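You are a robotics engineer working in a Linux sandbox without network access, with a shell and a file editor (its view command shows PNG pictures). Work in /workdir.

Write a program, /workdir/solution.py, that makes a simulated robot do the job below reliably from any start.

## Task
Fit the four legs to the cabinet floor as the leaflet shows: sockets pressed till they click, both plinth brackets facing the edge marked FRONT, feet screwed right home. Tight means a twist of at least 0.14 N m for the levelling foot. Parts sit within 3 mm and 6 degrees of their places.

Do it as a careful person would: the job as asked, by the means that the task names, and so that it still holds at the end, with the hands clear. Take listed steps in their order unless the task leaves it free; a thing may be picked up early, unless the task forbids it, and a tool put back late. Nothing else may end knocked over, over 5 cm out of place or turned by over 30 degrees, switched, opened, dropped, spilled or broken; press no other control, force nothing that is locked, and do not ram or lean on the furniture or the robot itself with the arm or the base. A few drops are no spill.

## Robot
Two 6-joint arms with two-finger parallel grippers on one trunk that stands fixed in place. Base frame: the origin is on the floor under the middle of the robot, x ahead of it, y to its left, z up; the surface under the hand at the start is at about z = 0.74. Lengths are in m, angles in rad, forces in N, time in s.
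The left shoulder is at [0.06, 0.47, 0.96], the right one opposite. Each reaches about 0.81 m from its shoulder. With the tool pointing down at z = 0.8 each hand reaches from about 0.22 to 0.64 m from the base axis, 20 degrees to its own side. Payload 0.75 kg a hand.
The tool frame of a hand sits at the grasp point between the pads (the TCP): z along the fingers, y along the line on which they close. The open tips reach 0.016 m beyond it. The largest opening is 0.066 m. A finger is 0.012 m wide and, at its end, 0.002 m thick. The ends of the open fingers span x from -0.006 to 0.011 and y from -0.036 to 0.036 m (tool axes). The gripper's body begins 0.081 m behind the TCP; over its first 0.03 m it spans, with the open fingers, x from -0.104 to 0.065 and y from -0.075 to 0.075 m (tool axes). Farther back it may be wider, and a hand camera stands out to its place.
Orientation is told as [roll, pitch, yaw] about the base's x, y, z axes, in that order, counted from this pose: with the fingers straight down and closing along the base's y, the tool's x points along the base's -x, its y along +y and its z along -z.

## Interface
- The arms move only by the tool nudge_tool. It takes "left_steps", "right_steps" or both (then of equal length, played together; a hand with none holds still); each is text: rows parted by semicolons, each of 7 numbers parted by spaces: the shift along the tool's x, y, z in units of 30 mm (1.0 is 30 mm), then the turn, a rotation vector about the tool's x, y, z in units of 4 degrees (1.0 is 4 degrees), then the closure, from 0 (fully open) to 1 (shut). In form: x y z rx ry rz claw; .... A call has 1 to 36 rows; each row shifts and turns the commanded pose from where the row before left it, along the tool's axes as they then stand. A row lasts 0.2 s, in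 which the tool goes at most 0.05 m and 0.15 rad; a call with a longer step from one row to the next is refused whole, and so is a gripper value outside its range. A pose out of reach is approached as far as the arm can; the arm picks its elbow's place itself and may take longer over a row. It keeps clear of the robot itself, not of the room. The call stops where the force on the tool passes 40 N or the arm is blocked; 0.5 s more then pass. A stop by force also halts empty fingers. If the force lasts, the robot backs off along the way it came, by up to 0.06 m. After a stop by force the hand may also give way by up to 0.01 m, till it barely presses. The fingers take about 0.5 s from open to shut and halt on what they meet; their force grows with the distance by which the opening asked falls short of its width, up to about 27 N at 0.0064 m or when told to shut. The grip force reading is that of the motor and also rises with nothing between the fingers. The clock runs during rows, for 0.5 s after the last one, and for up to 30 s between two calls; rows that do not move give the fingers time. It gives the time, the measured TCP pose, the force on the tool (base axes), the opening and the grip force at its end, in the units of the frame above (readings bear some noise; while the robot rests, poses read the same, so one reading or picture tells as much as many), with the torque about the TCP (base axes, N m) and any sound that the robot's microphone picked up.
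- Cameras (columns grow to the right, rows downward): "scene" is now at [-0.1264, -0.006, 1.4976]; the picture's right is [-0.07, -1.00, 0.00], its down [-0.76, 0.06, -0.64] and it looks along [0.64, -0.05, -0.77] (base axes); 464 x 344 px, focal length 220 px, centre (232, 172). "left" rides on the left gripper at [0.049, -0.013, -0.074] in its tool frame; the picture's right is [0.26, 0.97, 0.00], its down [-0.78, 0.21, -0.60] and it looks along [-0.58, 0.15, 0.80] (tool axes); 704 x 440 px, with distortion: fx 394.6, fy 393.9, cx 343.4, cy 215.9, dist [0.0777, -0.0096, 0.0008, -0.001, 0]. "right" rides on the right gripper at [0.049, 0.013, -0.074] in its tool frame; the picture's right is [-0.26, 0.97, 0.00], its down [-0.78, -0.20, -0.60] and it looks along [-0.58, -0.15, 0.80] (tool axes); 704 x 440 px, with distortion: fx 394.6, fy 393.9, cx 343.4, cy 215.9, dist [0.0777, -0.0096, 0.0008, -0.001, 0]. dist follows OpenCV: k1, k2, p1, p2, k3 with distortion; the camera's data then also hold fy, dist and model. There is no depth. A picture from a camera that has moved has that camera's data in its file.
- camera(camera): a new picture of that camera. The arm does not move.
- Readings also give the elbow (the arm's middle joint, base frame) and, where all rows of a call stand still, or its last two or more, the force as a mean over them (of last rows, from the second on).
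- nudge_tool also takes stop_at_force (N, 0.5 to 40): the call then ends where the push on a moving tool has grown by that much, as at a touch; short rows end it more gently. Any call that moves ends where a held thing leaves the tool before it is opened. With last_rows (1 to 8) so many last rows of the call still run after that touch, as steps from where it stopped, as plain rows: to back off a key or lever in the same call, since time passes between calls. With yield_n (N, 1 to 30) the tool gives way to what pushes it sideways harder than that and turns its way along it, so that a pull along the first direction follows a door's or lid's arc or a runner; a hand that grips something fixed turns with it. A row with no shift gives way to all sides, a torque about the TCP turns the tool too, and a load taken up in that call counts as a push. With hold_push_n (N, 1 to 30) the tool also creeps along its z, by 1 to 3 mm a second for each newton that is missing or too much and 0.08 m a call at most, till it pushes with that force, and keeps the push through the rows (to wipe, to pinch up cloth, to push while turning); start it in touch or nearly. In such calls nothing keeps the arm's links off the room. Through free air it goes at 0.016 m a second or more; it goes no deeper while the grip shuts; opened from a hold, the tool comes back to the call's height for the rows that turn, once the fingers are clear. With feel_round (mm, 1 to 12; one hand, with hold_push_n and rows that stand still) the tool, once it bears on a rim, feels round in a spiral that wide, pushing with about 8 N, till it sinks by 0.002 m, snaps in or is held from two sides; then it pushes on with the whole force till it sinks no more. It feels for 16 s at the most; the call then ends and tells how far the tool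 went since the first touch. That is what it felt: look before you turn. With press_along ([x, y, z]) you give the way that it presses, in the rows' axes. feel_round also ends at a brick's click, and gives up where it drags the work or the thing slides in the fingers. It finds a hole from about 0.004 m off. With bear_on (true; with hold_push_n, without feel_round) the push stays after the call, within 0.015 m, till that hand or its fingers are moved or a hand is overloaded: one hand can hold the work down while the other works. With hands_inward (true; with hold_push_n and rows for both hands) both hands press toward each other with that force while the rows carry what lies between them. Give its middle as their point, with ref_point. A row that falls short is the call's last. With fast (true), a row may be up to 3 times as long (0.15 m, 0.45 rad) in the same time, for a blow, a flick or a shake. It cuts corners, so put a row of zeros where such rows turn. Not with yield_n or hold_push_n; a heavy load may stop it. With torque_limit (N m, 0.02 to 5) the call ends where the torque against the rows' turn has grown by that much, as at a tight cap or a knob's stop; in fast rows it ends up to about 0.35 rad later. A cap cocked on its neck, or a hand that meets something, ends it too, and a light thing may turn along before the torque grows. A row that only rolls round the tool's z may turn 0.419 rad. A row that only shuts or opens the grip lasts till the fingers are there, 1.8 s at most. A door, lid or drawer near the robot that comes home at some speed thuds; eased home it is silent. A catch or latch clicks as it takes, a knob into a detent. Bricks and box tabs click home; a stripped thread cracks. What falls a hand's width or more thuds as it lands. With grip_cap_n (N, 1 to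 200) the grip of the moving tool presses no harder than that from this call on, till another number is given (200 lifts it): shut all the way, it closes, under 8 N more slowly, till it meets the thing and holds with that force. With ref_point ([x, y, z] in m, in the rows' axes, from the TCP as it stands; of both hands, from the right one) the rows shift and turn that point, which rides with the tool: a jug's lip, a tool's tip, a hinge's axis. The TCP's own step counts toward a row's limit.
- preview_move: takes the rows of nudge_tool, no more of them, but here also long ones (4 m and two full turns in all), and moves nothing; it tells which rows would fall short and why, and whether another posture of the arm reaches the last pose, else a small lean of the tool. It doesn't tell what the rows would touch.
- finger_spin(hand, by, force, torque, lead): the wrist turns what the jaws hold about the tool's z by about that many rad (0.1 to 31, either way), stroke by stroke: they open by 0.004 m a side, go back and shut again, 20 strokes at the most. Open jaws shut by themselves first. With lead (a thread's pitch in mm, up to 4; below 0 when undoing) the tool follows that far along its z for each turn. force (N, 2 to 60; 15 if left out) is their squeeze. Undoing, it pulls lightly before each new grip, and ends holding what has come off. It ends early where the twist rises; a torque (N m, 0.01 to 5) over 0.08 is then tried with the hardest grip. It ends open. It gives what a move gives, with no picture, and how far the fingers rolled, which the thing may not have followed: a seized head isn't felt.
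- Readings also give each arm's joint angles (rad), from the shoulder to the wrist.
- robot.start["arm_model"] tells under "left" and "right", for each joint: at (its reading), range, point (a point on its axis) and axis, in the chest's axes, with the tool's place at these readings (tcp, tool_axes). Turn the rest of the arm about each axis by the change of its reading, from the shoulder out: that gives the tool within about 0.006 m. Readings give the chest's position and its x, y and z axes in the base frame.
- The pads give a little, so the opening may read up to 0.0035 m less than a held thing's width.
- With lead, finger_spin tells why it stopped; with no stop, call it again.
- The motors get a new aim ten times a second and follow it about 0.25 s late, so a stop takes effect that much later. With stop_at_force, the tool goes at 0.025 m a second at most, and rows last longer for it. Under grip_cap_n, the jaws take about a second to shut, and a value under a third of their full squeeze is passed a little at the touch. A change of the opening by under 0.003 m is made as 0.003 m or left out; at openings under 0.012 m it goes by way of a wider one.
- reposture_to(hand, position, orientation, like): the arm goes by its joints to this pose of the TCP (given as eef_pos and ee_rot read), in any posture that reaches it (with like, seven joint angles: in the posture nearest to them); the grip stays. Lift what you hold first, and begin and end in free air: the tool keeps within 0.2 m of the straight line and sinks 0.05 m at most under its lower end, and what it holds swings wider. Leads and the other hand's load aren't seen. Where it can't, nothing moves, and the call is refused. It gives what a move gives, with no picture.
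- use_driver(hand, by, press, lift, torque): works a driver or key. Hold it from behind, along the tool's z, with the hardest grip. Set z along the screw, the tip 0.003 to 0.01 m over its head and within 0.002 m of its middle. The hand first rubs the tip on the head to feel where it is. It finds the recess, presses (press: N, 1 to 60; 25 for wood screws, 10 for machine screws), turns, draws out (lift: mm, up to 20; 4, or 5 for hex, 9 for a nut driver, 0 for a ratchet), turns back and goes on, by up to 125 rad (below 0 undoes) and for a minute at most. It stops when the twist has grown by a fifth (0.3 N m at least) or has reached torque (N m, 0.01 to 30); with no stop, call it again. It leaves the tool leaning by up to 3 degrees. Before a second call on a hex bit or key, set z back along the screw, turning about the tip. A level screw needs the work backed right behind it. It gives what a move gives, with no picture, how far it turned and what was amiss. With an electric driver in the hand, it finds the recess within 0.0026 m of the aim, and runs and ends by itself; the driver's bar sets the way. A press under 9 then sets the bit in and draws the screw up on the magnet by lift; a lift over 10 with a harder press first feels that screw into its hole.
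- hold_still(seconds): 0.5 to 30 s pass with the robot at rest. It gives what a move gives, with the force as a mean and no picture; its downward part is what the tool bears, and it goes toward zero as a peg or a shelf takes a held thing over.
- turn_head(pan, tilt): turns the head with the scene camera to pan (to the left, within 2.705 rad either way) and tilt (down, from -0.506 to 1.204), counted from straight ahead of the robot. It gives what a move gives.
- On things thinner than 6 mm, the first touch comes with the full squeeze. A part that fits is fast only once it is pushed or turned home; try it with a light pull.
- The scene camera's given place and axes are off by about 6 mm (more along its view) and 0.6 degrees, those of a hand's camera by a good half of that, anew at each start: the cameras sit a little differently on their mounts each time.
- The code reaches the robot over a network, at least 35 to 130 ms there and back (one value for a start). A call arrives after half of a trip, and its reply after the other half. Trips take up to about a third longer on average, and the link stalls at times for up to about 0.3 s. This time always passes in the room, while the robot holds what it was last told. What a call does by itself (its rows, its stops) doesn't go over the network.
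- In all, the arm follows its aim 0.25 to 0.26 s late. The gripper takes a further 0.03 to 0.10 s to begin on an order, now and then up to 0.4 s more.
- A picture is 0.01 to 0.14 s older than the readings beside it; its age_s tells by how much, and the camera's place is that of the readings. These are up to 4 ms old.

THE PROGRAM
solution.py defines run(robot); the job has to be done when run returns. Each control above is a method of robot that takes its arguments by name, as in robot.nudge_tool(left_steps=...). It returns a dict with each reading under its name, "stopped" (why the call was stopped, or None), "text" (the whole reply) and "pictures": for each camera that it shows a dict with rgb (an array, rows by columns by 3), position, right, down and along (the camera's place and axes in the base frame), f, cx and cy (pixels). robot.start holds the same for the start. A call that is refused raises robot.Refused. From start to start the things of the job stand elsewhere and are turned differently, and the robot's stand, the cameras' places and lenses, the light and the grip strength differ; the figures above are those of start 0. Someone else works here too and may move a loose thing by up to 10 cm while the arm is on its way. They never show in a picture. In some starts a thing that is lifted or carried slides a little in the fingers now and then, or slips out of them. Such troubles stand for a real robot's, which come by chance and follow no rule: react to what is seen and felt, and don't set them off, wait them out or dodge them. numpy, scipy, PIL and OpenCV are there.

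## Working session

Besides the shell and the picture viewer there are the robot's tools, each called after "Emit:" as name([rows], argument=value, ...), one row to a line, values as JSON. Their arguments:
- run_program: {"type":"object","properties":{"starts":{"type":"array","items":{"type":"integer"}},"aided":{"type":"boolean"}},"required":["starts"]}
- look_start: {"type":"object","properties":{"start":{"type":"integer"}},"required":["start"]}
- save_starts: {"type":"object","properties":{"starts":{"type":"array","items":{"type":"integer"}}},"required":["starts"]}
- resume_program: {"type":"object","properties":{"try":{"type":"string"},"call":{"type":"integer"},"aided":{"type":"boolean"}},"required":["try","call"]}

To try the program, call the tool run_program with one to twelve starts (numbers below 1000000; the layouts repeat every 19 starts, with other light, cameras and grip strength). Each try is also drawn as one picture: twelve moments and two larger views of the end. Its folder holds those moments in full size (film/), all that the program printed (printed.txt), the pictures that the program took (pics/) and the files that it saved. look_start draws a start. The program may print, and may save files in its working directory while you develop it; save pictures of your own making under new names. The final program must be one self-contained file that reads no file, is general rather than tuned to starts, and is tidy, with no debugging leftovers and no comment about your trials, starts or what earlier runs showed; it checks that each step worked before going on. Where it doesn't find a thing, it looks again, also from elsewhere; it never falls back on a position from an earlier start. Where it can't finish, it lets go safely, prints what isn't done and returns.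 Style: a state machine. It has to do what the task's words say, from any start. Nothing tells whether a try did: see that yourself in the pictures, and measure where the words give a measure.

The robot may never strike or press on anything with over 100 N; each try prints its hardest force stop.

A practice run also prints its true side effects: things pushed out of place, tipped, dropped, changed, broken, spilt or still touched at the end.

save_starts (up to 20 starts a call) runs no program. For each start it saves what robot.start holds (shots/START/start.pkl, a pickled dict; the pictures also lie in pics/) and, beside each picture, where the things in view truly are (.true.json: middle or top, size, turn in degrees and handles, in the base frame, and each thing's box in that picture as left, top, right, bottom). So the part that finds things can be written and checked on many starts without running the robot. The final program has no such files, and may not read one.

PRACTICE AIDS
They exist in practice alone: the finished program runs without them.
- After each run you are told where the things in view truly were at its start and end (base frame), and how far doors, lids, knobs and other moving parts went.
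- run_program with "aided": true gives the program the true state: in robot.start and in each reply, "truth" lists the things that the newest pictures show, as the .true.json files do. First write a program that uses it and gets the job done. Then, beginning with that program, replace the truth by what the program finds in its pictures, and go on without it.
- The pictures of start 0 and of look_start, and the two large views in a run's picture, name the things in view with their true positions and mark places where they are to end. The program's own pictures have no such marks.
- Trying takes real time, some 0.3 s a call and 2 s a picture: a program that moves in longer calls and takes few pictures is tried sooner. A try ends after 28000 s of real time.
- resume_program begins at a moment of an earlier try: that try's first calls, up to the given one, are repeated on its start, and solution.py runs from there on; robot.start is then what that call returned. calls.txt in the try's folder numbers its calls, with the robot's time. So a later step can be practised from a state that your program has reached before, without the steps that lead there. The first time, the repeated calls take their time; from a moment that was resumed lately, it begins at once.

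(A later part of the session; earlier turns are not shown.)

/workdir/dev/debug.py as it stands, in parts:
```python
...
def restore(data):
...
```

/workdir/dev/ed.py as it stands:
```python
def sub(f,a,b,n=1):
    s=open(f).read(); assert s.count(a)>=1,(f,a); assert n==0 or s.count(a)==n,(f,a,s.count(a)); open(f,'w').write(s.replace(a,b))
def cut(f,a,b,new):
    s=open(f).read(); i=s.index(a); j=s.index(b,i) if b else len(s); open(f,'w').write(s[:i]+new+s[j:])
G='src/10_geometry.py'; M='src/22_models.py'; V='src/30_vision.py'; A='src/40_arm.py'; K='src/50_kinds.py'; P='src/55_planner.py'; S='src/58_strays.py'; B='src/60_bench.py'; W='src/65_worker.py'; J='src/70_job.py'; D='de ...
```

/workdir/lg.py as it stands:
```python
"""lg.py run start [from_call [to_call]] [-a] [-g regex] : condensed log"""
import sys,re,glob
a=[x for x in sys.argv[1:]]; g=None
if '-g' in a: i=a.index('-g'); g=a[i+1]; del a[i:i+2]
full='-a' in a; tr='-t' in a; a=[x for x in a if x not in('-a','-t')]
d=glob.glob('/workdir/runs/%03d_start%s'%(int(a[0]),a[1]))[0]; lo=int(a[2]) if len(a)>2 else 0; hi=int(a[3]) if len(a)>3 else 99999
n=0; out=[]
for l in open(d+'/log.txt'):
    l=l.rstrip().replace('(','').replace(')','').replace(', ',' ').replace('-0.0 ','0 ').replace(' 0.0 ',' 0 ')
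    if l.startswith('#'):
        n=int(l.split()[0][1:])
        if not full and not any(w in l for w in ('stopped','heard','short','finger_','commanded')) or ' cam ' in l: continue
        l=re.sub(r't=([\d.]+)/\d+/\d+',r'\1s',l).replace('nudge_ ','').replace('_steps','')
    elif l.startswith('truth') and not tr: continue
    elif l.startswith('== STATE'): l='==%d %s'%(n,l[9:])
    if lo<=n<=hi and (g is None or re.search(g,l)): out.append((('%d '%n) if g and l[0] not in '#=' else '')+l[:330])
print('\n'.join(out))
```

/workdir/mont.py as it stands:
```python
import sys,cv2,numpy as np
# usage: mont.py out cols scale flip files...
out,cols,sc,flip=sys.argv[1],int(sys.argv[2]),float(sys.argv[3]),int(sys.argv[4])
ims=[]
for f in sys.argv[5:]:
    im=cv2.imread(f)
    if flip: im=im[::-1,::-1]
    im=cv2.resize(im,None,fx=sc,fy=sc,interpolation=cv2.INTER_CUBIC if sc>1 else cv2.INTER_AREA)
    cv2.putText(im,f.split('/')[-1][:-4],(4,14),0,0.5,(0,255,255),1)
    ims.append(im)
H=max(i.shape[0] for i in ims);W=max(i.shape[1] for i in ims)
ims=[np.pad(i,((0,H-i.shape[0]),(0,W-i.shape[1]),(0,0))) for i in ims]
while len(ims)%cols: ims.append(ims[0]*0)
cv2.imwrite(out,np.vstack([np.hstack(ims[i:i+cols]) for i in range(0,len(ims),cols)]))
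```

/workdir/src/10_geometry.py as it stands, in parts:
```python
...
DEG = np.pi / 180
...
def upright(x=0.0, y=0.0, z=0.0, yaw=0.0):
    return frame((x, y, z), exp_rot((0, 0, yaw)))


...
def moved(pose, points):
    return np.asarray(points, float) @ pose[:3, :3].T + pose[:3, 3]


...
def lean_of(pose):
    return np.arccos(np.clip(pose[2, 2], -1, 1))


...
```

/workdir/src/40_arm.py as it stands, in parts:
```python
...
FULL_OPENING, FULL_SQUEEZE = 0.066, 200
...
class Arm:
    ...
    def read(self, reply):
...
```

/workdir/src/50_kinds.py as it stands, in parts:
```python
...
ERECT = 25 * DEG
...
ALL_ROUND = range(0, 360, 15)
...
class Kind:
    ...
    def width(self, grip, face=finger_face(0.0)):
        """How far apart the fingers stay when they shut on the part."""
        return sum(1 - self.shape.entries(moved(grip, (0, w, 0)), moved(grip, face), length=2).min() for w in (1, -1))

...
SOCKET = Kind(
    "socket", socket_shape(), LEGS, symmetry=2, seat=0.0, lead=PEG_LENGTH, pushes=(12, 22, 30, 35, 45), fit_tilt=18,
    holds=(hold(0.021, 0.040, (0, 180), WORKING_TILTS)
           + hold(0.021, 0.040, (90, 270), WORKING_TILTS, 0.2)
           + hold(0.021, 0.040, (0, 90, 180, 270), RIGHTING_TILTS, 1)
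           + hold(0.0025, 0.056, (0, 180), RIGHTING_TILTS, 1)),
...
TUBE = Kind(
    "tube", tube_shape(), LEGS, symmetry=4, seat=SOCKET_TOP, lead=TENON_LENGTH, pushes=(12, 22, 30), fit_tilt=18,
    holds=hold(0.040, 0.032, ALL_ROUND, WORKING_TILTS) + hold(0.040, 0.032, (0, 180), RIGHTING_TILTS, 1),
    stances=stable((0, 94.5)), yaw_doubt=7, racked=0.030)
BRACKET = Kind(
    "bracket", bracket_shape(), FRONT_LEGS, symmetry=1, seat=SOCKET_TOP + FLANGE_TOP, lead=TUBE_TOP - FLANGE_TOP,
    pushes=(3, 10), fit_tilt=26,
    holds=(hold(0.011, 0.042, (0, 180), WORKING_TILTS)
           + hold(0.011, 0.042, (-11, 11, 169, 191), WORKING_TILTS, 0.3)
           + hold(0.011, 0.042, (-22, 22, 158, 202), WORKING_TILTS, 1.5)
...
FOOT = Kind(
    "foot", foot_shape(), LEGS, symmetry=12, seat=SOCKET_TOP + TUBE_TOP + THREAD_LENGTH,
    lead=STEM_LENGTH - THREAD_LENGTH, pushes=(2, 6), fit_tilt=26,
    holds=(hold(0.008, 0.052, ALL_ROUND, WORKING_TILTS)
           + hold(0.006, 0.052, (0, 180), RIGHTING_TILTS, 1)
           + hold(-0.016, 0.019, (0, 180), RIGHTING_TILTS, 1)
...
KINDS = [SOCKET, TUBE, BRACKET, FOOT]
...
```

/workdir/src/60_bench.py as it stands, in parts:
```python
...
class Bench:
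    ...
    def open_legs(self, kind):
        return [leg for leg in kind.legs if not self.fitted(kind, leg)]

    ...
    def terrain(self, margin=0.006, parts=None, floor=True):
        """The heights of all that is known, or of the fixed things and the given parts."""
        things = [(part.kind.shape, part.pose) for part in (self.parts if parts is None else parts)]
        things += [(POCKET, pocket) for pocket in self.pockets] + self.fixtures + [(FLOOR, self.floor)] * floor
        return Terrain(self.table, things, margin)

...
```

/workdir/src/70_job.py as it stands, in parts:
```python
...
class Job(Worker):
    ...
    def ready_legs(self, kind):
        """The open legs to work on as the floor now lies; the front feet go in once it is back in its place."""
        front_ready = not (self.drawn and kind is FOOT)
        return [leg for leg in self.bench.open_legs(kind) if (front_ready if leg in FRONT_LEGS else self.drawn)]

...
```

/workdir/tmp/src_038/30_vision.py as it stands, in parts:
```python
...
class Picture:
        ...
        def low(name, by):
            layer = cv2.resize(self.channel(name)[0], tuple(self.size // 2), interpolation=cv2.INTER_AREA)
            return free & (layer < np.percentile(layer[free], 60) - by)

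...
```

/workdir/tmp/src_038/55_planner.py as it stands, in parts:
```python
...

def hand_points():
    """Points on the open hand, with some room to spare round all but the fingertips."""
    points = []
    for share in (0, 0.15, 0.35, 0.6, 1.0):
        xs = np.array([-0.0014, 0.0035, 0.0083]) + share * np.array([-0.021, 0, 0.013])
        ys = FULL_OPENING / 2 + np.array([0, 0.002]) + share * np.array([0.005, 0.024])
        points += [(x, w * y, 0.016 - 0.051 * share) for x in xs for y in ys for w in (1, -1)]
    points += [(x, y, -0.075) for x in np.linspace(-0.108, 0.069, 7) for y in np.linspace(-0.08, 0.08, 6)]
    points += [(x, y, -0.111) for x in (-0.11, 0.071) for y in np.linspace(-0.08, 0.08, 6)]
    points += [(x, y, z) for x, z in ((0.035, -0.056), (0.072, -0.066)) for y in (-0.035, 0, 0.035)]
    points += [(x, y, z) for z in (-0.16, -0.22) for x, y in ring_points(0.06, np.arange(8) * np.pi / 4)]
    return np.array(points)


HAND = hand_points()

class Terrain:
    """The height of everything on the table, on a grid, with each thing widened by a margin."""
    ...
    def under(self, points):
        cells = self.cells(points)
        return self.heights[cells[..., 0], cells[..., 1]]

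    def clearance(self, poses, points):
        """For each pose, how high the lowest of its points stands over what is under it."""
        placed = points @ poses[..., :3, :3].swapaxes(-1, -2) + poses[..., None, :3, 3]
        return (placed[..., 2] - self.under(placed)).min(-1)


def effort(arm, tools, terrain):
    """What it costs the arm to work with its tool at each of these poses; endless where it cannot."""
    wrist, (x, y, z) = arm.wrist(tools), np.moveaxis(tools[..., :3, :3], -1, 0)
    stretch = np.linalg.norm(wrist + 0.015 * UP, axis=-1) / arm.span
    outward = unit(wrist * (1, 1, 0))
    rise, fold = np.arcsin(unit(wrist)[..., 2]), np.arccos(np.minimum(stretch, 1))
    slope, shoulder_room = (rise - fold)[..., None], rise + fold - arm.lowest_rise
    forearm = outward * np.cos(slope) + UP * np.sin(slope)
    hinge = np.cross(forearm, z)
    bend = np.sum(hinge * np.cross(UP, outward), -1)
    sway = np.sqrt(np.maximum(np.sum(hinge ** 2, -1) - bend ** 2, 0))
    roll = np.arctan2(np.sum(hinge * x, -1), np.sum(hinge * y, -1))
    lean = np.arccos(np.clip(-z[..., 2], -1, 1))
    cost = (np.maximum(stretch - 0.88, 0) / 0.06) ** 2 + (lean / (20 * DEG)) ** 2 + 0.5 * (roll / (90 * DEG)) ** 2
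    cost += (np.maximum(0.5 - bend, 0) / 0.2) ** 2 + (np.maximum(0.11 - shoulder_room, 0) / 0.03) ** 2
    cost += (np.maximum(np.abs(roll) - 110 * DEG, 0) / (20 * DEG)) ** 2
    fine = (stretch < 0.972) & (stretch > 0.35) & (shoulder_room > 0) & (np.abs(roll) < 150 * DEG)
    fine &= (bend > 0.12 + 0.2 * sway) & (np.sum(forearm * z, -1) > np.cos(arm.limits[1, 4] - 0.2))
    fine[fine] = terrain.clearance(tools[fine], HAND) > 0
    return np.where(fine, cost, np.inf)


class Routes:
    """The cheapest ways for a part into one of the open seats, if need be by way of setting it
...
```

```bash
cd /workdir && python3 - <<'EOF'
exec(open('dev/ed.py').read())
cut(P,'def hand_points','    points = []','''def hand_points(opening):
    """Points on the hand, with some room to spare round all but the fingertips."""
''')
sub(P,"ys = FULL_OPENING / 2 +","ys = opening / 2 +")
sub(P,"HAND = hand_points()","HAND = hand_points(FULL_OPENING)")
sub(P,"def effort(arm, tools, terrain):","def effort(arm, tools, terrain, hand=HAND):")
sub(P,"terrain.clearance(tools[fine], HAND) > 0","terrain.clearance(tools[fine], hand) > 0")
EOF
cat > tmp/c1.py <<'EOF'
exec(open('/workdir/dev/lib.py').read())
def load(run,kind,nth):
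    n=0;out=[]
    for f in sorted(glob.glob('runs/%s/k*_job.pkl'%run)):
        st,d=pickle.load(open(f,'rb'))
        if st!='choose': continue
        job=restore(d); k=next((k for k in KINDS if job.bench.open_legs(k)),None)
        if k is kind and len(kind.legs)-len(job.bench.open_legs(kind))==nth and job.ready_legs(kind): return job
rnd=np.random.default_rng(1)
def samples(job,kind,n):
    b=job.bench; T=b.terrain(0); G=b.terrain(0,[]); out=[]
    ys=(-0.33,0.1) if kind.racked else (-0.1,0.36)
    while len(out)<n:
        x,y=rnd.uniform(b.edge+0.03,0.70),rnd.uniform(*ys); rest=kind.rests[rnd.integers(len(kind.rests))]
        pose=upright(x,y,float(G.under(np.array([x,y]))),rnd.uniform(0,7))@rest
        pts=np.vstack([kind.corners,kind.edges[0]])
        c=moved(pose,kind.corners); low=c[c[:,2]<c[:,2].min()+0.002]
        if T.clearance(pose,pts)>-0.001 and np.all(np.abs(low[:,2]-G.under(low))<0.004): out.append((pose,int(np.argmax([np.allclose(rest,r) for r in kind.rests]))))
    return out
if __name__=='__main__':
  for kind,nth in ((TUBE,2),(FOOT,1),(FOOT,3),(SOCKET,2),(BRACKET,0)):
    res=[]
    for run in ('038_start27','038_start53'):
        job=load(run,kind,nth); b=job.bench; t=time.time()
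        R=Routes(job.arms,b.terrain(),b.edge,kind,b.floor,job.ready_legs(kind),True); t=time.time()-t
        T6,T2=b.terrain(0.006),b.terrain(0.003); widths=np.array([kind.width(g) for g in kind.grips]).round(3)
        def ok(pose,T,rolls,snug):
            poses=np.array([pose@upright(yaw=a*DEG) for a in (ALL_ROUND if rolls and kind.round and lean_of(pose)>ERECT else [0])])
            for w in np.unique(widths):
                sel=widths==w; hand=hand_points(min(w+0.012,0.066)) if snug else HAND
                for arm in job.arms:
                    if (effort(arm,poses[:,None]@kind.grips[sel],T,hand)+R.onward[arm][sel]).min()<np.inf: return True
            return False
        empty=Terrain(b.table,[],0)
        for pose,i in samples(job,kind,60): res.append((i,ok(pose,T6,0,0),ok(pose,T6,1,0),ok(pose,T6,1,1),ok(pose,T2,1,1),ok(pose,empty,1,1)))
    res=np.array(res)
    print(kind.name,nth,len(kind.grips),'%.0fs'%t,*['\n   rest %d: %s'%(i,res[res[:,0]==i,1:].mean(0).round(2)) for i in range(len(kind.rests))],flush=True)
EOF
python3 tmp/c1.py
```

```text
tube 2 246 2s 
   rest 0: [0.93 0.93 0.93 0.93 0.93] 
   rest 1: [0.61 0.66 0.75 0.78 0.83]
foot 1 348 3s 
   rest 0: [0.89 0.89 0.89 0.91 0.93] 
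   rest 1: [0.53 0.72 0.72 0.77 0.88] 
   rest 2: [0.39 0.68 0.71 0.74 0.9 ]
foot 3 348 2s 
   rest 0: [0.84 0.84 0.84 0.86 1.  ] 
   rest 1: [0.57 0.8  0.8  0.82 1.  ] 
   rest 2: [0.55 0.9  0.9  0.9  0.93]
socket 2 166 2s 
   rest 0: [0.94 0.94 0.94 0.94 0.94] 
   rest 1: [0.43 0.43 0.46 0.5  0.54] 
   rest 2: [0.84 0.84 0.84 0.84 0.84] 
   rest 3: [0.9 0.9 0.9 0.9 0.9]
bracket 0 160 1s 
   rest 0: [0.78 0.78 0.78 0.79 0.97] 
   rest 1: [0.79 0.79 0.79 0.81 0.9 ]
```

```bash
cd /workdir && python3 lg.py 40 41 296 375 -t -g 'tenon|^truth|chosen|held|place|SETB|^==' | cut -c1-200; grep -h '^tenon' runs/03[89]*/log.txt runs/040*/log.txt | awk '{print $2,$3,$NF}' | tr '\n' ';'; python3 mont.py tmp/m.png 3 0.62 0 $(ls runs/040_start41/*tenon*.jpg runs/040_start4[03]/*tenon*.jpg | head -6)
```

```text
==296 choose tube right -1 -1
296 truth ['g tube' 0.441 -0.27 0.81 -2.0 0 'g tube' 0.528 -0.285 0.788 -1.0 0 'g tube' 0.603 -0.287 0.788 -1.0 0 'g tube' 0.678 -0.288 0.788 -1.0 0]
296 chosen tube right 0 [0.4432 -0.269 0.7912 101.7 0.0] tilt 0 tool 0
==296 pick tube right -1 -1
296 truth ['g tube' 0.441 -0.27 0.81 -2.0 0 'g tube' 0.528 -0.285 0.788 -1.0 0 'g tube' 0.603 -0.287 0.788 -1.0 0 'g tube' 0.678 -0.288 0.788 -1.0 0]
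298 tenon 0.7 47 [0.2 -0.4 0.2 0 0 -12.5]
307 held tube 0.78 195 [0 1.2 0.5 0.7 -1.0 0.4] 0.0309
==307 carry tube right -1 -1
307 truth ['g tube' 0.439 -0.272 0.823 -2.0 1 'g tube' 0.528 -0.285 0.788 -1.0 0 'g tube' 0.603 -0.287 0.788 -1.0 0 'g tube' 0.678 -0.288 0.788 -1.0 0]
307 place 0 -1 -1 [-0.085 -0.135 0.03 90.0 0.0] tool 1
309 held tube 0.81 193 [0.1 0 -0.1 0 -0.1 0.1] 0.0309
==310 insert tube right -1 -1
310 truth ['g tube' 0.332 -0.131 0.855 -14.0 1 'g tube' 0.528 -0.285 0.788 -1.0 0 'g tube' 0.603 -0.287 0.788 -1.0 0 'g tube' 0.678 -0.288 0.788 -1.0 0]
322 SETBACK a tube did not enter its seat
==323 carry tube right -1 -1
323 truth ['g tube' 0.321 -0.141 0.853 -9.0 26 'g tube' 0.528 -0.285 0.788 -1.0 0 'g tube' 0.603 -0.287 0.788 -1.0 0 'g tube' 0.678 -0.288 0.788 -1.0 0]
323 place 0 -1 -1 [-0.085 -0.135 0.03 90.0 0.0] tool 1
325 held tube 0.29 74 [-2.9 3.5 3.1 4.7 4.2 0.0] 0.0309
325 held tube 0.74 152 [-8.5 12.6 4.2 22.5 15.1 -0.6] 0.0309
325 place 8.1 None [0.04 -0.035 0.023 105.0 0.0] tool 27
327 held tube 0.73 153 [0 -0.1 -0.1 -0.1 0.1 -0.1] 0.0309
==329 recover tube right None
329 truth ['g tube' 0.414 -0.163 0.8 29.0 0 'g tube' 0.528 -0.285 0.788 -1.0 0 'g tube' 0.603 -0.287 0.788 -1.0 0 'g tube' 0.678 -0.288 0.788 -1.0 0]
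329 SETBACK a tube slipped out
==330 search tube right None
330 truth ['g tube' 0.414 -0.163 0.8 29.0 0 'g tube' 0.528 -0.285 0.788 -1.0 0 'g tube' 0.603 -0.287 0.788 -1.0 0 'g tube' 0.678 -0.288 0.788 -1.0 0]
==338 choose tube right None
338 truth ['g tube' 0.414 -0.163 0.8 29.0 0 'g tube' 0.528 -0.285 0.788 -1.0 0 'g tube' 0.603 -0.287 0.788 -1.0 0 'g tube' 0.678 -0.288 0.788 -1.0 0]
338 chosen tube right 0.1 [0.4169 -0.1619 0.7773 -59.3 0.7] tilt 0 tool 1
==338 pick tube right None
338 truth ['g tube' 0.414 -0.163 0.8 29.0 0 'g tube' 0.528 -0.285 0.788 -1.0 0 'g tube' 0.603 -0.287 0.788 -1.0 0 'g tube' 0.678 -0.288 0.788 -1.0 0]
340 tenon 0.96 62 [-0.3 0.3 0.1 0 0.0 -0.7]
348 held tube 0.79 199 [-0.1 0.2 0.6 0 0.4 0.0] 0.0303
==348 carry tube right None
348 truth ['g tube' 0.415 -0.165 0.813 29.0 0 'g tube' 0.528 -0.285 0.788 -1.0 0 'g tube' 0.603 -0.287 0.788 -1.0 0 'g tube' 0.678 -0.288 0.788 -1.0 0]
348 place 0 -1 -1 [-0.085 -0.135 0.03 -90.0 0.0] tool 0
350 held tube 0.81 191 [0 0 0.0 0 0.0 0.2] 0.0303
==351 insert tube right -1 -1
351 truth ['g tube' 0.328 -0.134 0.852 -1.0 0 'g tube' 0.528 -0.285 0.788 -1.0 0 'g tube' 0.603 -0.287 0.788 -1.0 0 'g tube' 0.678 -0.288 0.788 -1.0 0]
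==367 inspect tube right -1 -1
367 truth ['g tube' 0.328 -0.133 0.806 0 0 'g tube' 0.528 -0.285 0.788 -1.0 0 'g tube' 0.603 -0.287 0.788 -1.0 0 'g tube' 0.678 -0.288 0.788 -1.0 0]
==369 choose tube right -1 -1
369 truth ['g tube' 0.328 -0.133 0.806 0 0 'g tube' 0.528 -0.285 0.788 -1.0 0 'g tube' 0.603 -0.287 0.788 -1.0 0 'g tube' 0.678 -0.288 0.788 -1.0 0]
369 chosen tube right 0.6 [0.5273 -0.287 0.7702 -0.9 0.0] tilt 0 tool 0
==369 pick tube right -1 -1
369 truth ['g tube' 0.328 -0.133 0.806 0 0 'g tube' 0.528 -0.285 0.788 -1.0 0 'g tube' 0.603 -0.287 0.788 -1.0 0 'g tube' 0.678 -0.288 0.788 -1.0 0]
0.97 70 -0.3];1.0 65 -8.5];0.97 75 0.1];0.98 67 -6.1];0.98 74 0.3];0.98 53 0.1];0.97 59 0.3];0.94 69 -0.2];0.84 61 8.7];0.96 69 -0.2];0.9 67 -2.8];0.92 60 27.1];0.78 58 -20.4];0.97 64 0.1];0.97 62 0.2];0.7 47 -12.5];0.96 62 -0.7];0.96 58 0.0];0.91 67 -0.1];
```

View /workdir/tmp/m.png

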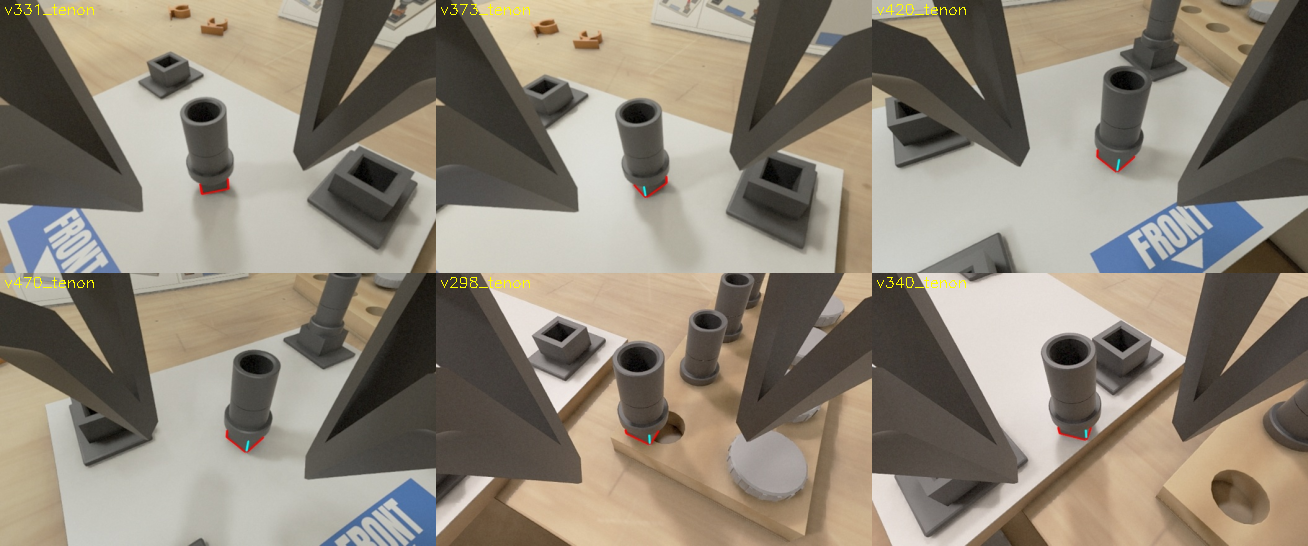

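```bash
cd /workdir && ls && wc -l src/*.py && cat build.py && cat rs.sh && cat dev/ed.py
```

```text
build.py
dev
lg.py
mont.py
pics
rs.sh
runs
shots
solution.py
src
start0
tmp
    12 src/00_head.py
   130 src/10_geometry.py
    86 src/20_shapes.py
   131 src/22_models.py
   277 src/30_vision.py
   254 src/40_arm.py
    65 src/45_survey.py
   156 src/50_kinds.py
   124 src/55_planner.py
    64 src/58_strays.py
   259 src/60_bench.py
   256 src/65_worker.py
   359 src/70_job.py
  2173 total
"""build.py [dev|final] [extra file]"""
import sys, glob
mode=sys.argv[1]; parts=[]
for f in sorted(glob.glob('/workdir/src/[0-9]*.py')):
    lines=open(f).read().rstrip('\n').split('\n')
    if mode=='final': lines=[l for l in lines if not l.rstrip().endswith('#dbg')]
    parts.append('\n'.join(lines))
    if mode=='dev' and f.endswith('10_geometry.py'): parts.append(open('/workdir/dev/debug.py').read())
if len(sys.argv)>2: parts.append(open(sys.argv[2]).read())
text='\n\n\n'.join(parts)+'\n'
compile(text,'solution.py','exec'); open('/workdir/solution.py','w').write(text); print(mode,len(text.split('\n')),'lines')
rs () 
{ 
    ( echo "RUN='$1'; CALL=$2";
    cat tmp/rs.py ) > tmp/rsa.py;
    python3 build.py dev tmp/rsa.py
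}
def sub(f,a,b,n=1):
    s=open(f).read(); assert s.count(a)>=1,(f,a); assert n==0 or s.count(a)==n,(f,a,s.count(a)); open(f,'w').write(s.replace(a,b))
def cut(f,a,b,new):
    s=open(f).read(); i=s.index(a); j=s.index(b,i) if b else len(s); open(f,'w').write(s[:i]+new+s[j:])
G='src/10_geometry.py'; M='src/22_models.py'; V='src/30_vision.py'; A='src/40_arm.py'; K='src/50_kinds.py'; P='src/55_planner.py'; S='src/58_strays.py'; B='src/60_bench.py'; W='src/65_worker.py'; J='src/70_job.py'; D='dev/debug.py'
```

```bash
cd /workdir && cat src/00_head.py src/10_geometry.py src/20_shapes.py src/22_models.py
```

```text
"""Fits the four legs to the cabinet floor: sockets, tubes, plinth brackets, then feet.

The hand cameras measure everything against edge models of the parts. The floor itself
serves to calibrate the arms, and is drawn nearer for the legs that are out of reach.
"""

import copy

import cv2
import numpy as np
from scipy.spatial import ConvexHull
from scipy.spatial.transform import Rotation
# ----------------------------------------------------------------------------
# Rigid-body helpers
# ----------------------------------------------------------------------------

DEG = np.pi / 180
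UP = np.array([0.0, 0.0, 1.0])
TOOL_DOWN = np.diag([-1.0, 1.0, -1.0])


def unit(v):
    v = np.asarray(v, float)
    return v / np.maximum(np.linalg.norm(v, axis=-1, keepdims=True), 1e-12)


def wrap(angle, period=2 * np.pi):
    return (angle + period / 2) % period - period / 2


def exp_rot(vector):
    return cv2.Rodrigues(np.array(vector, float))[0]


def log_rot(matrix):
    return Rotation.from_matrix(matrix).as_rotvec()


def nearest_rotation(matrix):
    u, _, vt = np.linalg.svd(matrix)
    return u @ vt


def frame(position=(0, 0, 0), rotation=None):
    pose = np.eye(4)
    pose[:3, 3] = position
    if rotation is not None:
        pose[:3, :3] = rotation
    return pose


def frames(positions, rotations):
    poses = np.tile(np.eye(4), (*positions.shape[:-1], 1, 1))
    poses[..., :3, 3], poses[..., :3, :3] = positions, rotations
    return poses


def upright(x=0.0, y=0.0, z=0.0, yaw=0.0):
    return frame((x, y, z), exp_rot((0, 0, yaw)))


def tool_at(position, yaw=0.0, tilt=0.0):
    """A tool that points down, or forward by its tilt, and faces the way of its yaw."""
    return frame(position, exp_rot((0, 0, yaw)) @ exp_rot((0, -tilt, 0)) @ TOOL_DOWN)


def inverse(pose):
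    return frame(-pose[:3, :3].T @ pose[:3, 3], pose[:3, :3].T)


def moved(pose, points):
    return np.asarray(points, float) @ pose[:3, :3].T + pose[:3, 3]


def shifted(pose, offset):
    """The pose shifted along the axes it is given in."""
    return frame(pose[:3, 3] + offset, pose[:3, :3])


def raised(pose, height):
    return shifted(pose, height * UP)


def apart(pose, other):
    return np.linalg.norm(pose[:3, 3] - other[:3, 3])


def nudged(pose, twist):
    """The pose shifted and turned along its own axes."""
    return pose @ frame(twist[:3], exp_rot(twist[3:]))


def twisted(pose, twists):
    """The poses that many twists lead to."""
    turns = Rotation.from_rotvec(twists[..., 3:].reshape(-1, 3)).as_matrix()
    return pose @ frames(twists[..., :3], turns.reshape(*twists.shape[:-1], 3, 3))


def gap(pose, other):
    """The twist that takes pose to other, in the axes of pose."""
    step = inverse(pose) @ other
    return np.r_[step[:3, 3], log_rot(step[:3, :3])]


def transport(pose):
    """The matrix that turns a twist in the axes of a pose into one in the axes it is given in."""
    turn = pose[:3, :3]
    return np.block([[turn, np.cross(pose[:3, 3], turn.T).T], [np.zeros((3, 3)), turn]])


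def blend(pose, other, share):
    return nudged(pose, share * gap(pose, other))


def yaw_of(pose):
    return np.arctan2(pose[1, 0] - pose[0, 1], pose[0, 0] + pose[1, 1])


def lean_of(pose):
    return np.arccos(np.clip(pose[2, 2], -1, 1))


def levelled(pose, z=None):
    return upright(pose[0, 3], pose[1, 3], pose[2, 3] if z is None else z, yaw_of(pose))


def slid(pose, seen):
    """The pose slid and turned over the table to where it was seen, at its own height and lean."""
    turn = exp_rot((0, 0, yaw_of(seen[:3, :3] @ pose[:3, :3].T)))
    return frame((*seen[:2, 3], pose[2, 3]), turn @ pose[:3, :3])


def spread(shift, height, lean, turn):
    """Standard deviations of a pose: sideways and up in mm, lean and turn in degrees."""
    return np.array([shift / 1e3, shift / 1e3, height / 1e3, lean * DEG, lean * DEG, turn * DEG])


def doubt_of(sigma, pivot=(0, 0, 0)):
    """The covariance of a twist whose parts are independent about a pivot."""
    carry = transport(frame(pivot))
    return carry @ np.diag(np.square(sigma)) @ carry.T

# ----------------------------------------------------------------------------
# Edge models of the parts
# ----------------------------------------------------------------------------

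class Shape:
    """Sampled edges of a thing, and the convex solids that can hide them.

    An edge's side is +1 where the thing's own colour lies to the left of it, seen
    from above; otherwise the side is worked out from the silhouette."""

    def __init__(self, colour):
        self.colour = colour
        self.points, self.tangents, self.sides = [], [], []
        self.solids, self.corners, self.barrels = [], [], []

    def edge(self, points, tangents, side=0):
        self.points.append(points)
        self.tangents.append(np.broadcast_to(unit(tangents), points.shape))
        self.sides.append(np.full(len(points), side))

    def line(self, a, b, count, side=0):
        a, b = np.array(a, float), np.array(b, float)
        self.edge(a + np.outer((np.arange(count) + 0.5) / count, b - a), b - a, side)

    def arc(self, radius, z, count, centre=(0, 0), span=(0, 2 * np.pi), side=0):
        a = span[0] + (span[1] - span[0]) * (np.arange(count) + 0.5) / count
        self.edge(np.c_[centre[0] + radius * np.cos(a), centre[1] + radius * np.sin(a), np.full(count, z)],
                  np.c_[-np.sin(a), np.cos(a), np.zeros(count)], side)

    def rectangle(self, xs, ys, z, counts, side=0):
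        corners = [(xs[0], ys[0], z), (xs[1], ys[0], z), (xs[1], ys[1], z), (xs[0], ys[1], z)]
        for i in range(4):
            self.line(corners[i], corners[(i + 1) % 4], counts[i % 2], side)

    def hull(self, corners):
        planes = np.unique(ConvexHull(corners).equations.round(7), axis=0)
        self.solids.append(planes)
        self.corners.append(np.array(corners))

    def prism(self, polygon, zs):
        self.hull([(x, y, z) for x, y in polygon for z in zs])

    def box(self, xs, ys, zs, counts, solid=True):
        if solid:
            self.prism([(x, y) for x in xs for y in ys], zs)
        for z in zs:
            self.rectangle(xs, ys, z, counts)
        for x in xs:
            for y in ys:
                self.line((x, y, zs[0]), (x, y, zs[1]), counts[2])

    def cylinder(self, radius, zs, counts, centre=(0, 0), rims=(0, 1), solid=True):
        if solid:
            self.prism(ring_points(radius, np.arange(32) * np.pi / 16) + centre, zs)
        for i in rims:
            self.arc(radius, zs[i], counts[0], centre)
        self.barrels.append((np.array(centre, float), radius, zs, counts[1]))

    def samples(self, eye):
        """All edge samples, with the outlines of the cylinders as seen from the eye."""
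        extra = Shape(self.colour)
        for centre, radius, zs, count in self.barrels:
            offset = eye[:2] - centre
            half = np.arccos(min(radius / np.linalg.norm(offset), 1.0))
            for a in np.arctan2(offset[1], offset[0]) + np.array([half, -half]):
                x, y = centre + radius * np.array([np.cos(a), np.sin(a)])
                extra.line((x, y, zs[0]), (x, y, zs[1]), count)
        return (np.vstack(self.points + extra.points), np.vstack(self.tangents + extra.tangents),
                np.concatenate(self.sides + extra.sides))

    def entries(self, eye, points, length=1.0, margin=0.0):
        """At what share of their way the lines from the eye to the points enter the shape; endless if they miss it."""
        shares, rays = np.full(len(points), np.inf), points - eye
        for planes in self.solids:
            depth = planes[:, :3] @ eye + planes[:, 3] - margin
            rate = rays @ planes[:, :3].T
            rate[np.abs(rate) < 1e-12] = 1e-12
            cross = -depth / rate
            enter = np.where(rate < 0, cross, 0.0).max(1, initial=0.0)
            leave = np.where(rate > 0, cross, length).min(1, initial=length)
            shares = np.where(enter < leave, np.minimum(shares, enter), shares)
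        return shares

    def blocks(self, eye, points, length=1.0, margin=0.0):
        """Whether the sight lines from the eye to the points pass through the shape."""
        return self.entries(eye, points, length, margin) < np.inf
# Every part's frame has its origin on the leg's axis, in the face that it rests on when fitted.
# The floor's frame lies in the middle of its top, with x pointing away from the FRONT edge.
FLOOR_HALF = (0.140, 0.182)
FLOOR_THICK = 0.018
LABEL_X, LABEL_HALF = (-0.134, -0.0895), 0.0597
LEG_X, LEG_Y = 0.085, 0.135
PEG_X, PEG_Y, PEG_LENGTH = 0.026, 0.016, 0.011
SOCKET_TOP = 0.030
TENON_LENGTH, FLANGE_TOP, TUBE_TOP = 0.024, 0.010, 0.0616
STEM_LENGTH, DISC_TOP = 0.0277, 0.014
BRACKET_TOP = 0.015
RACK_TOP = 0.028
CORNERS = [(1, 1), (1, -1), (-1, 1), (-1, -1)]


def ring_points(radius, angles):
    return np.c_[radius * np.cos(angles), radius * np.sin(angles)]


def floor_shape():
    shape = Shape("white")
    shape.rectangle((-FLOOR_HALF[0], FLOOR_HALF[0]), (-FLOOR_HALF[1], FLOOR_HALF[1]), 0, (70, 90), 1)
    shape.rectangle(LABEL_X, (-LABEL_HALF, LABEL_HALF), 0, (12, 30), -1)
    for a, b in CORNERS:
        for c, d in CORNERS:
            shape.arc(0.0047, 0, 12, (a * LEG_X + c * PEG_X, b * LEG_Y + d * PEG_Y), side=-1)
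    shape.corners.append(np.array([(a * FLOOR_HALF[0], b * FLOOR_HALF[1], 0) for a, b in CORNERS]))
    return shape


def leaflet_shape():
    """The card that leans back on the table; its frame lies in the middle of its lower edge."""
    shape = Shape("white")
    half, rise = np.array([0, 0.212, 0]), 0.304 * np.array([np.sin(33 * DEG), 0, np.cos(33 * DEG)])
    outline = [half, -half, rise - half, rise + half]
    for i in range(4):
        shape.line(outline[i], outline[(i + 1) % 4], 25, 1)
    for k in range(12):
        shape.hull([w * half + (k + step) / 12 * rise + (x, 0, 0) for w in (1, -1) for step in (0, 1) for x in (0, 0.002)])
    return shape


def pocket_shape():
    """The piece of the rack round one of its pockets."""
    shape = Shape("wood")
    shape.prism([(0.04 * a, 0.04 * b) for a, b in CORNERS], (0, RACK_TOP))
    return shape


def socket_shape():
    shape = Shape("black")
    boss, mouth, pocket, plate, chamfer = 0.0201, 0.014, 0.01243, 0.005, 0.0015
    shape.box((-0.038, 0.038), (-0.028, 0.028), (0.0003, plate - 0.0003), (24, 18, 0))
    shape.box((-boss, boss), (-boss, boss), (plate, SOCKET_TOP), (16, 16, 8), solid=False)
    wall = [(boss, plate), (boss, SOCKET_TOP), (mouth, SOCKET_TOP), (pocket, SOCKET_TOP - chamfer), (pocket, plate)]
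    for quarter in range(4):
        shape.hull(moved(upright(yaw=quarter * np.pi / 2), [(x, w * x, z) for x, z in wall for w in (1, -1)]))
    shape.prism([(a * boss, b * boss) for a, b in CORNERS], (plate, SOCKET_TOP - 2 * chamfer))
    shape.corners += [np.array([(a * PEG_X, b * PEG_Y, -PEG_LENGTH)]) for a, b in CORNERS]
    shape.rectangle((-mouth, mouth), (-mouth, mouth), SOCKET_TOP, (10, 10))
    shape.rectangle((-pocket, pocket), (-pocket, pocket), SOCKET_TOP - chamfer, (10, 10), 1)
    return shape


def tube_shape():
    shape = Shape("black")
    shape.box((-0.012, 0.012), (-0.012, 0.012), (0.001 - TENON_LENGTH, 0), (8, 8, 8))
    shape.cylinder(0.020, (0, FLANGE_TOP - 0.0005), (48, 3))
    shape.cylinder(0.016, (FLANGE_TOP, TUBE_TOP - 0.0007), (48, 24), solid=False)
    shape.prism(ring_points(0.016, np.arange(32) * np.pi / 16), (FLANGE_TOP, TUBE_TOP - 0.0018))
    for eighth in range(8):
        angles = (eighth + np.linspace(0, 1, 5)) * np.pi / 4
        shape.hull([(x, y, TUBE_TOP - drop) for radius, drop in ((0.016, 0.0025), (0.016, 0.0007), (0.0153, 0))
                    for x, y in ring_points(radius, angles)])
    shape.arc(0.013, TUBE_TOP, 36)
    shape.arc(0.0114, TUBE_TOP - 0.00155, 48, side=1)
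    return shape


def tenon_shape():
    """A tube's square end alone, and the flange that hides most of it."""
    shape = Shape("black")
    shape.box((-0.012, 0.012), (-0.012, 0.012), (0.001 - TENON_LENGTH, -0.001), (24, 24, 24))
    shape.prism(ring_points(0.0205, np.arange(32) * np.pi / 16), (-0.001, FLANGE_TOP))
    return shape


def foot_shape():
    shape = Shape("grey")
    shape.cylinder(0.026, (0.0015, DISC_TOP - 0.0015), (60, 4))
    shape.cylinder(0.0245, (0, DISC_TOP), (60, 0))
    shape.cylinder(0.0097, (0.001 - STEM_LENGTH, 0), (16, 10), rims=(0,))
    return shape


def bracket_shape():
    shape = Shape("orange")
    inner, outer, neck, gap_angle = 0.0165, 0.021, 0.0076, 46 * DEG
    back, face, half = -0.028, -0.0324, 0.0238
    neck_angle, heights = np.arcsin(neck / outer), (0, BRACKET_TOP)
    for z in heights:
        shape.arc(inner, z, 36, span=(gap_angle, 2 * np.pi - gap_angle))
        shape.arc(outer, z, 18, span=(gap_angle, np.pi - neck_angle))
        shape.arc(outer, z, 18, span=(np.pi + neck_angle, 2 * np.pi - gap_angle))
        for y in (neck, -neck):
            shape.line((-outer, y, z), (back, y, z), 3)
    cuts = np.linspace(gap_angle, 2 * np.pi - gap_angle, 13)
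    for a, b in zip(cuts, cuts[1:]):
        shape.prism(np.vstack([ring_points(outer, np.linspace(a, b, 4)), ring_points(inner + 0.0003, [a, b])]), heights)
    for radius in (inner, outer):
        for x, y in ring_points(radius, [gap_angle, -gap_angle]):
            shape.line((x, y, 0), (x, y, BRACKET_TOP), 5)
    shape.prism([(x, y) for x in (back, -inner - 0.001) for y in (-neck, neck)], heights)
    shape.box((face, back), (-half, half), heights, (1, 18, 5))
    return shape


def finger_shape(opening):
    """Both fingers in the tool's frame: their sharp outer edges, and their bulk as far back as the camera sees."""
    shape = Shape("black")
    for w in (1, -1):
        tip = np.array([(x, w * (opening / 2 + y), 0.016) for x in (-0.0014, 0.0083) for y in (0, 0.0021)])
        root = np.array([(x, w * (opening / 2 + y), -0.035) for x in (-0.0196, 0.0187) for y in (0.005, 0.0239)])
        shape.hull(np.vstack([tip, tip + 1.6 * (root - tip)]))
        shape.line(tip[0], tip[2], 8)
        shape.line(tip[0], root[0], 30)
        shape.line(tip[3], root[3], 30)
    return shape


FLOOR, LEAFLET, POCKET, TENON = floor_shape(), leaflet_shape(), pocket_shape(), tenon_shape()
```

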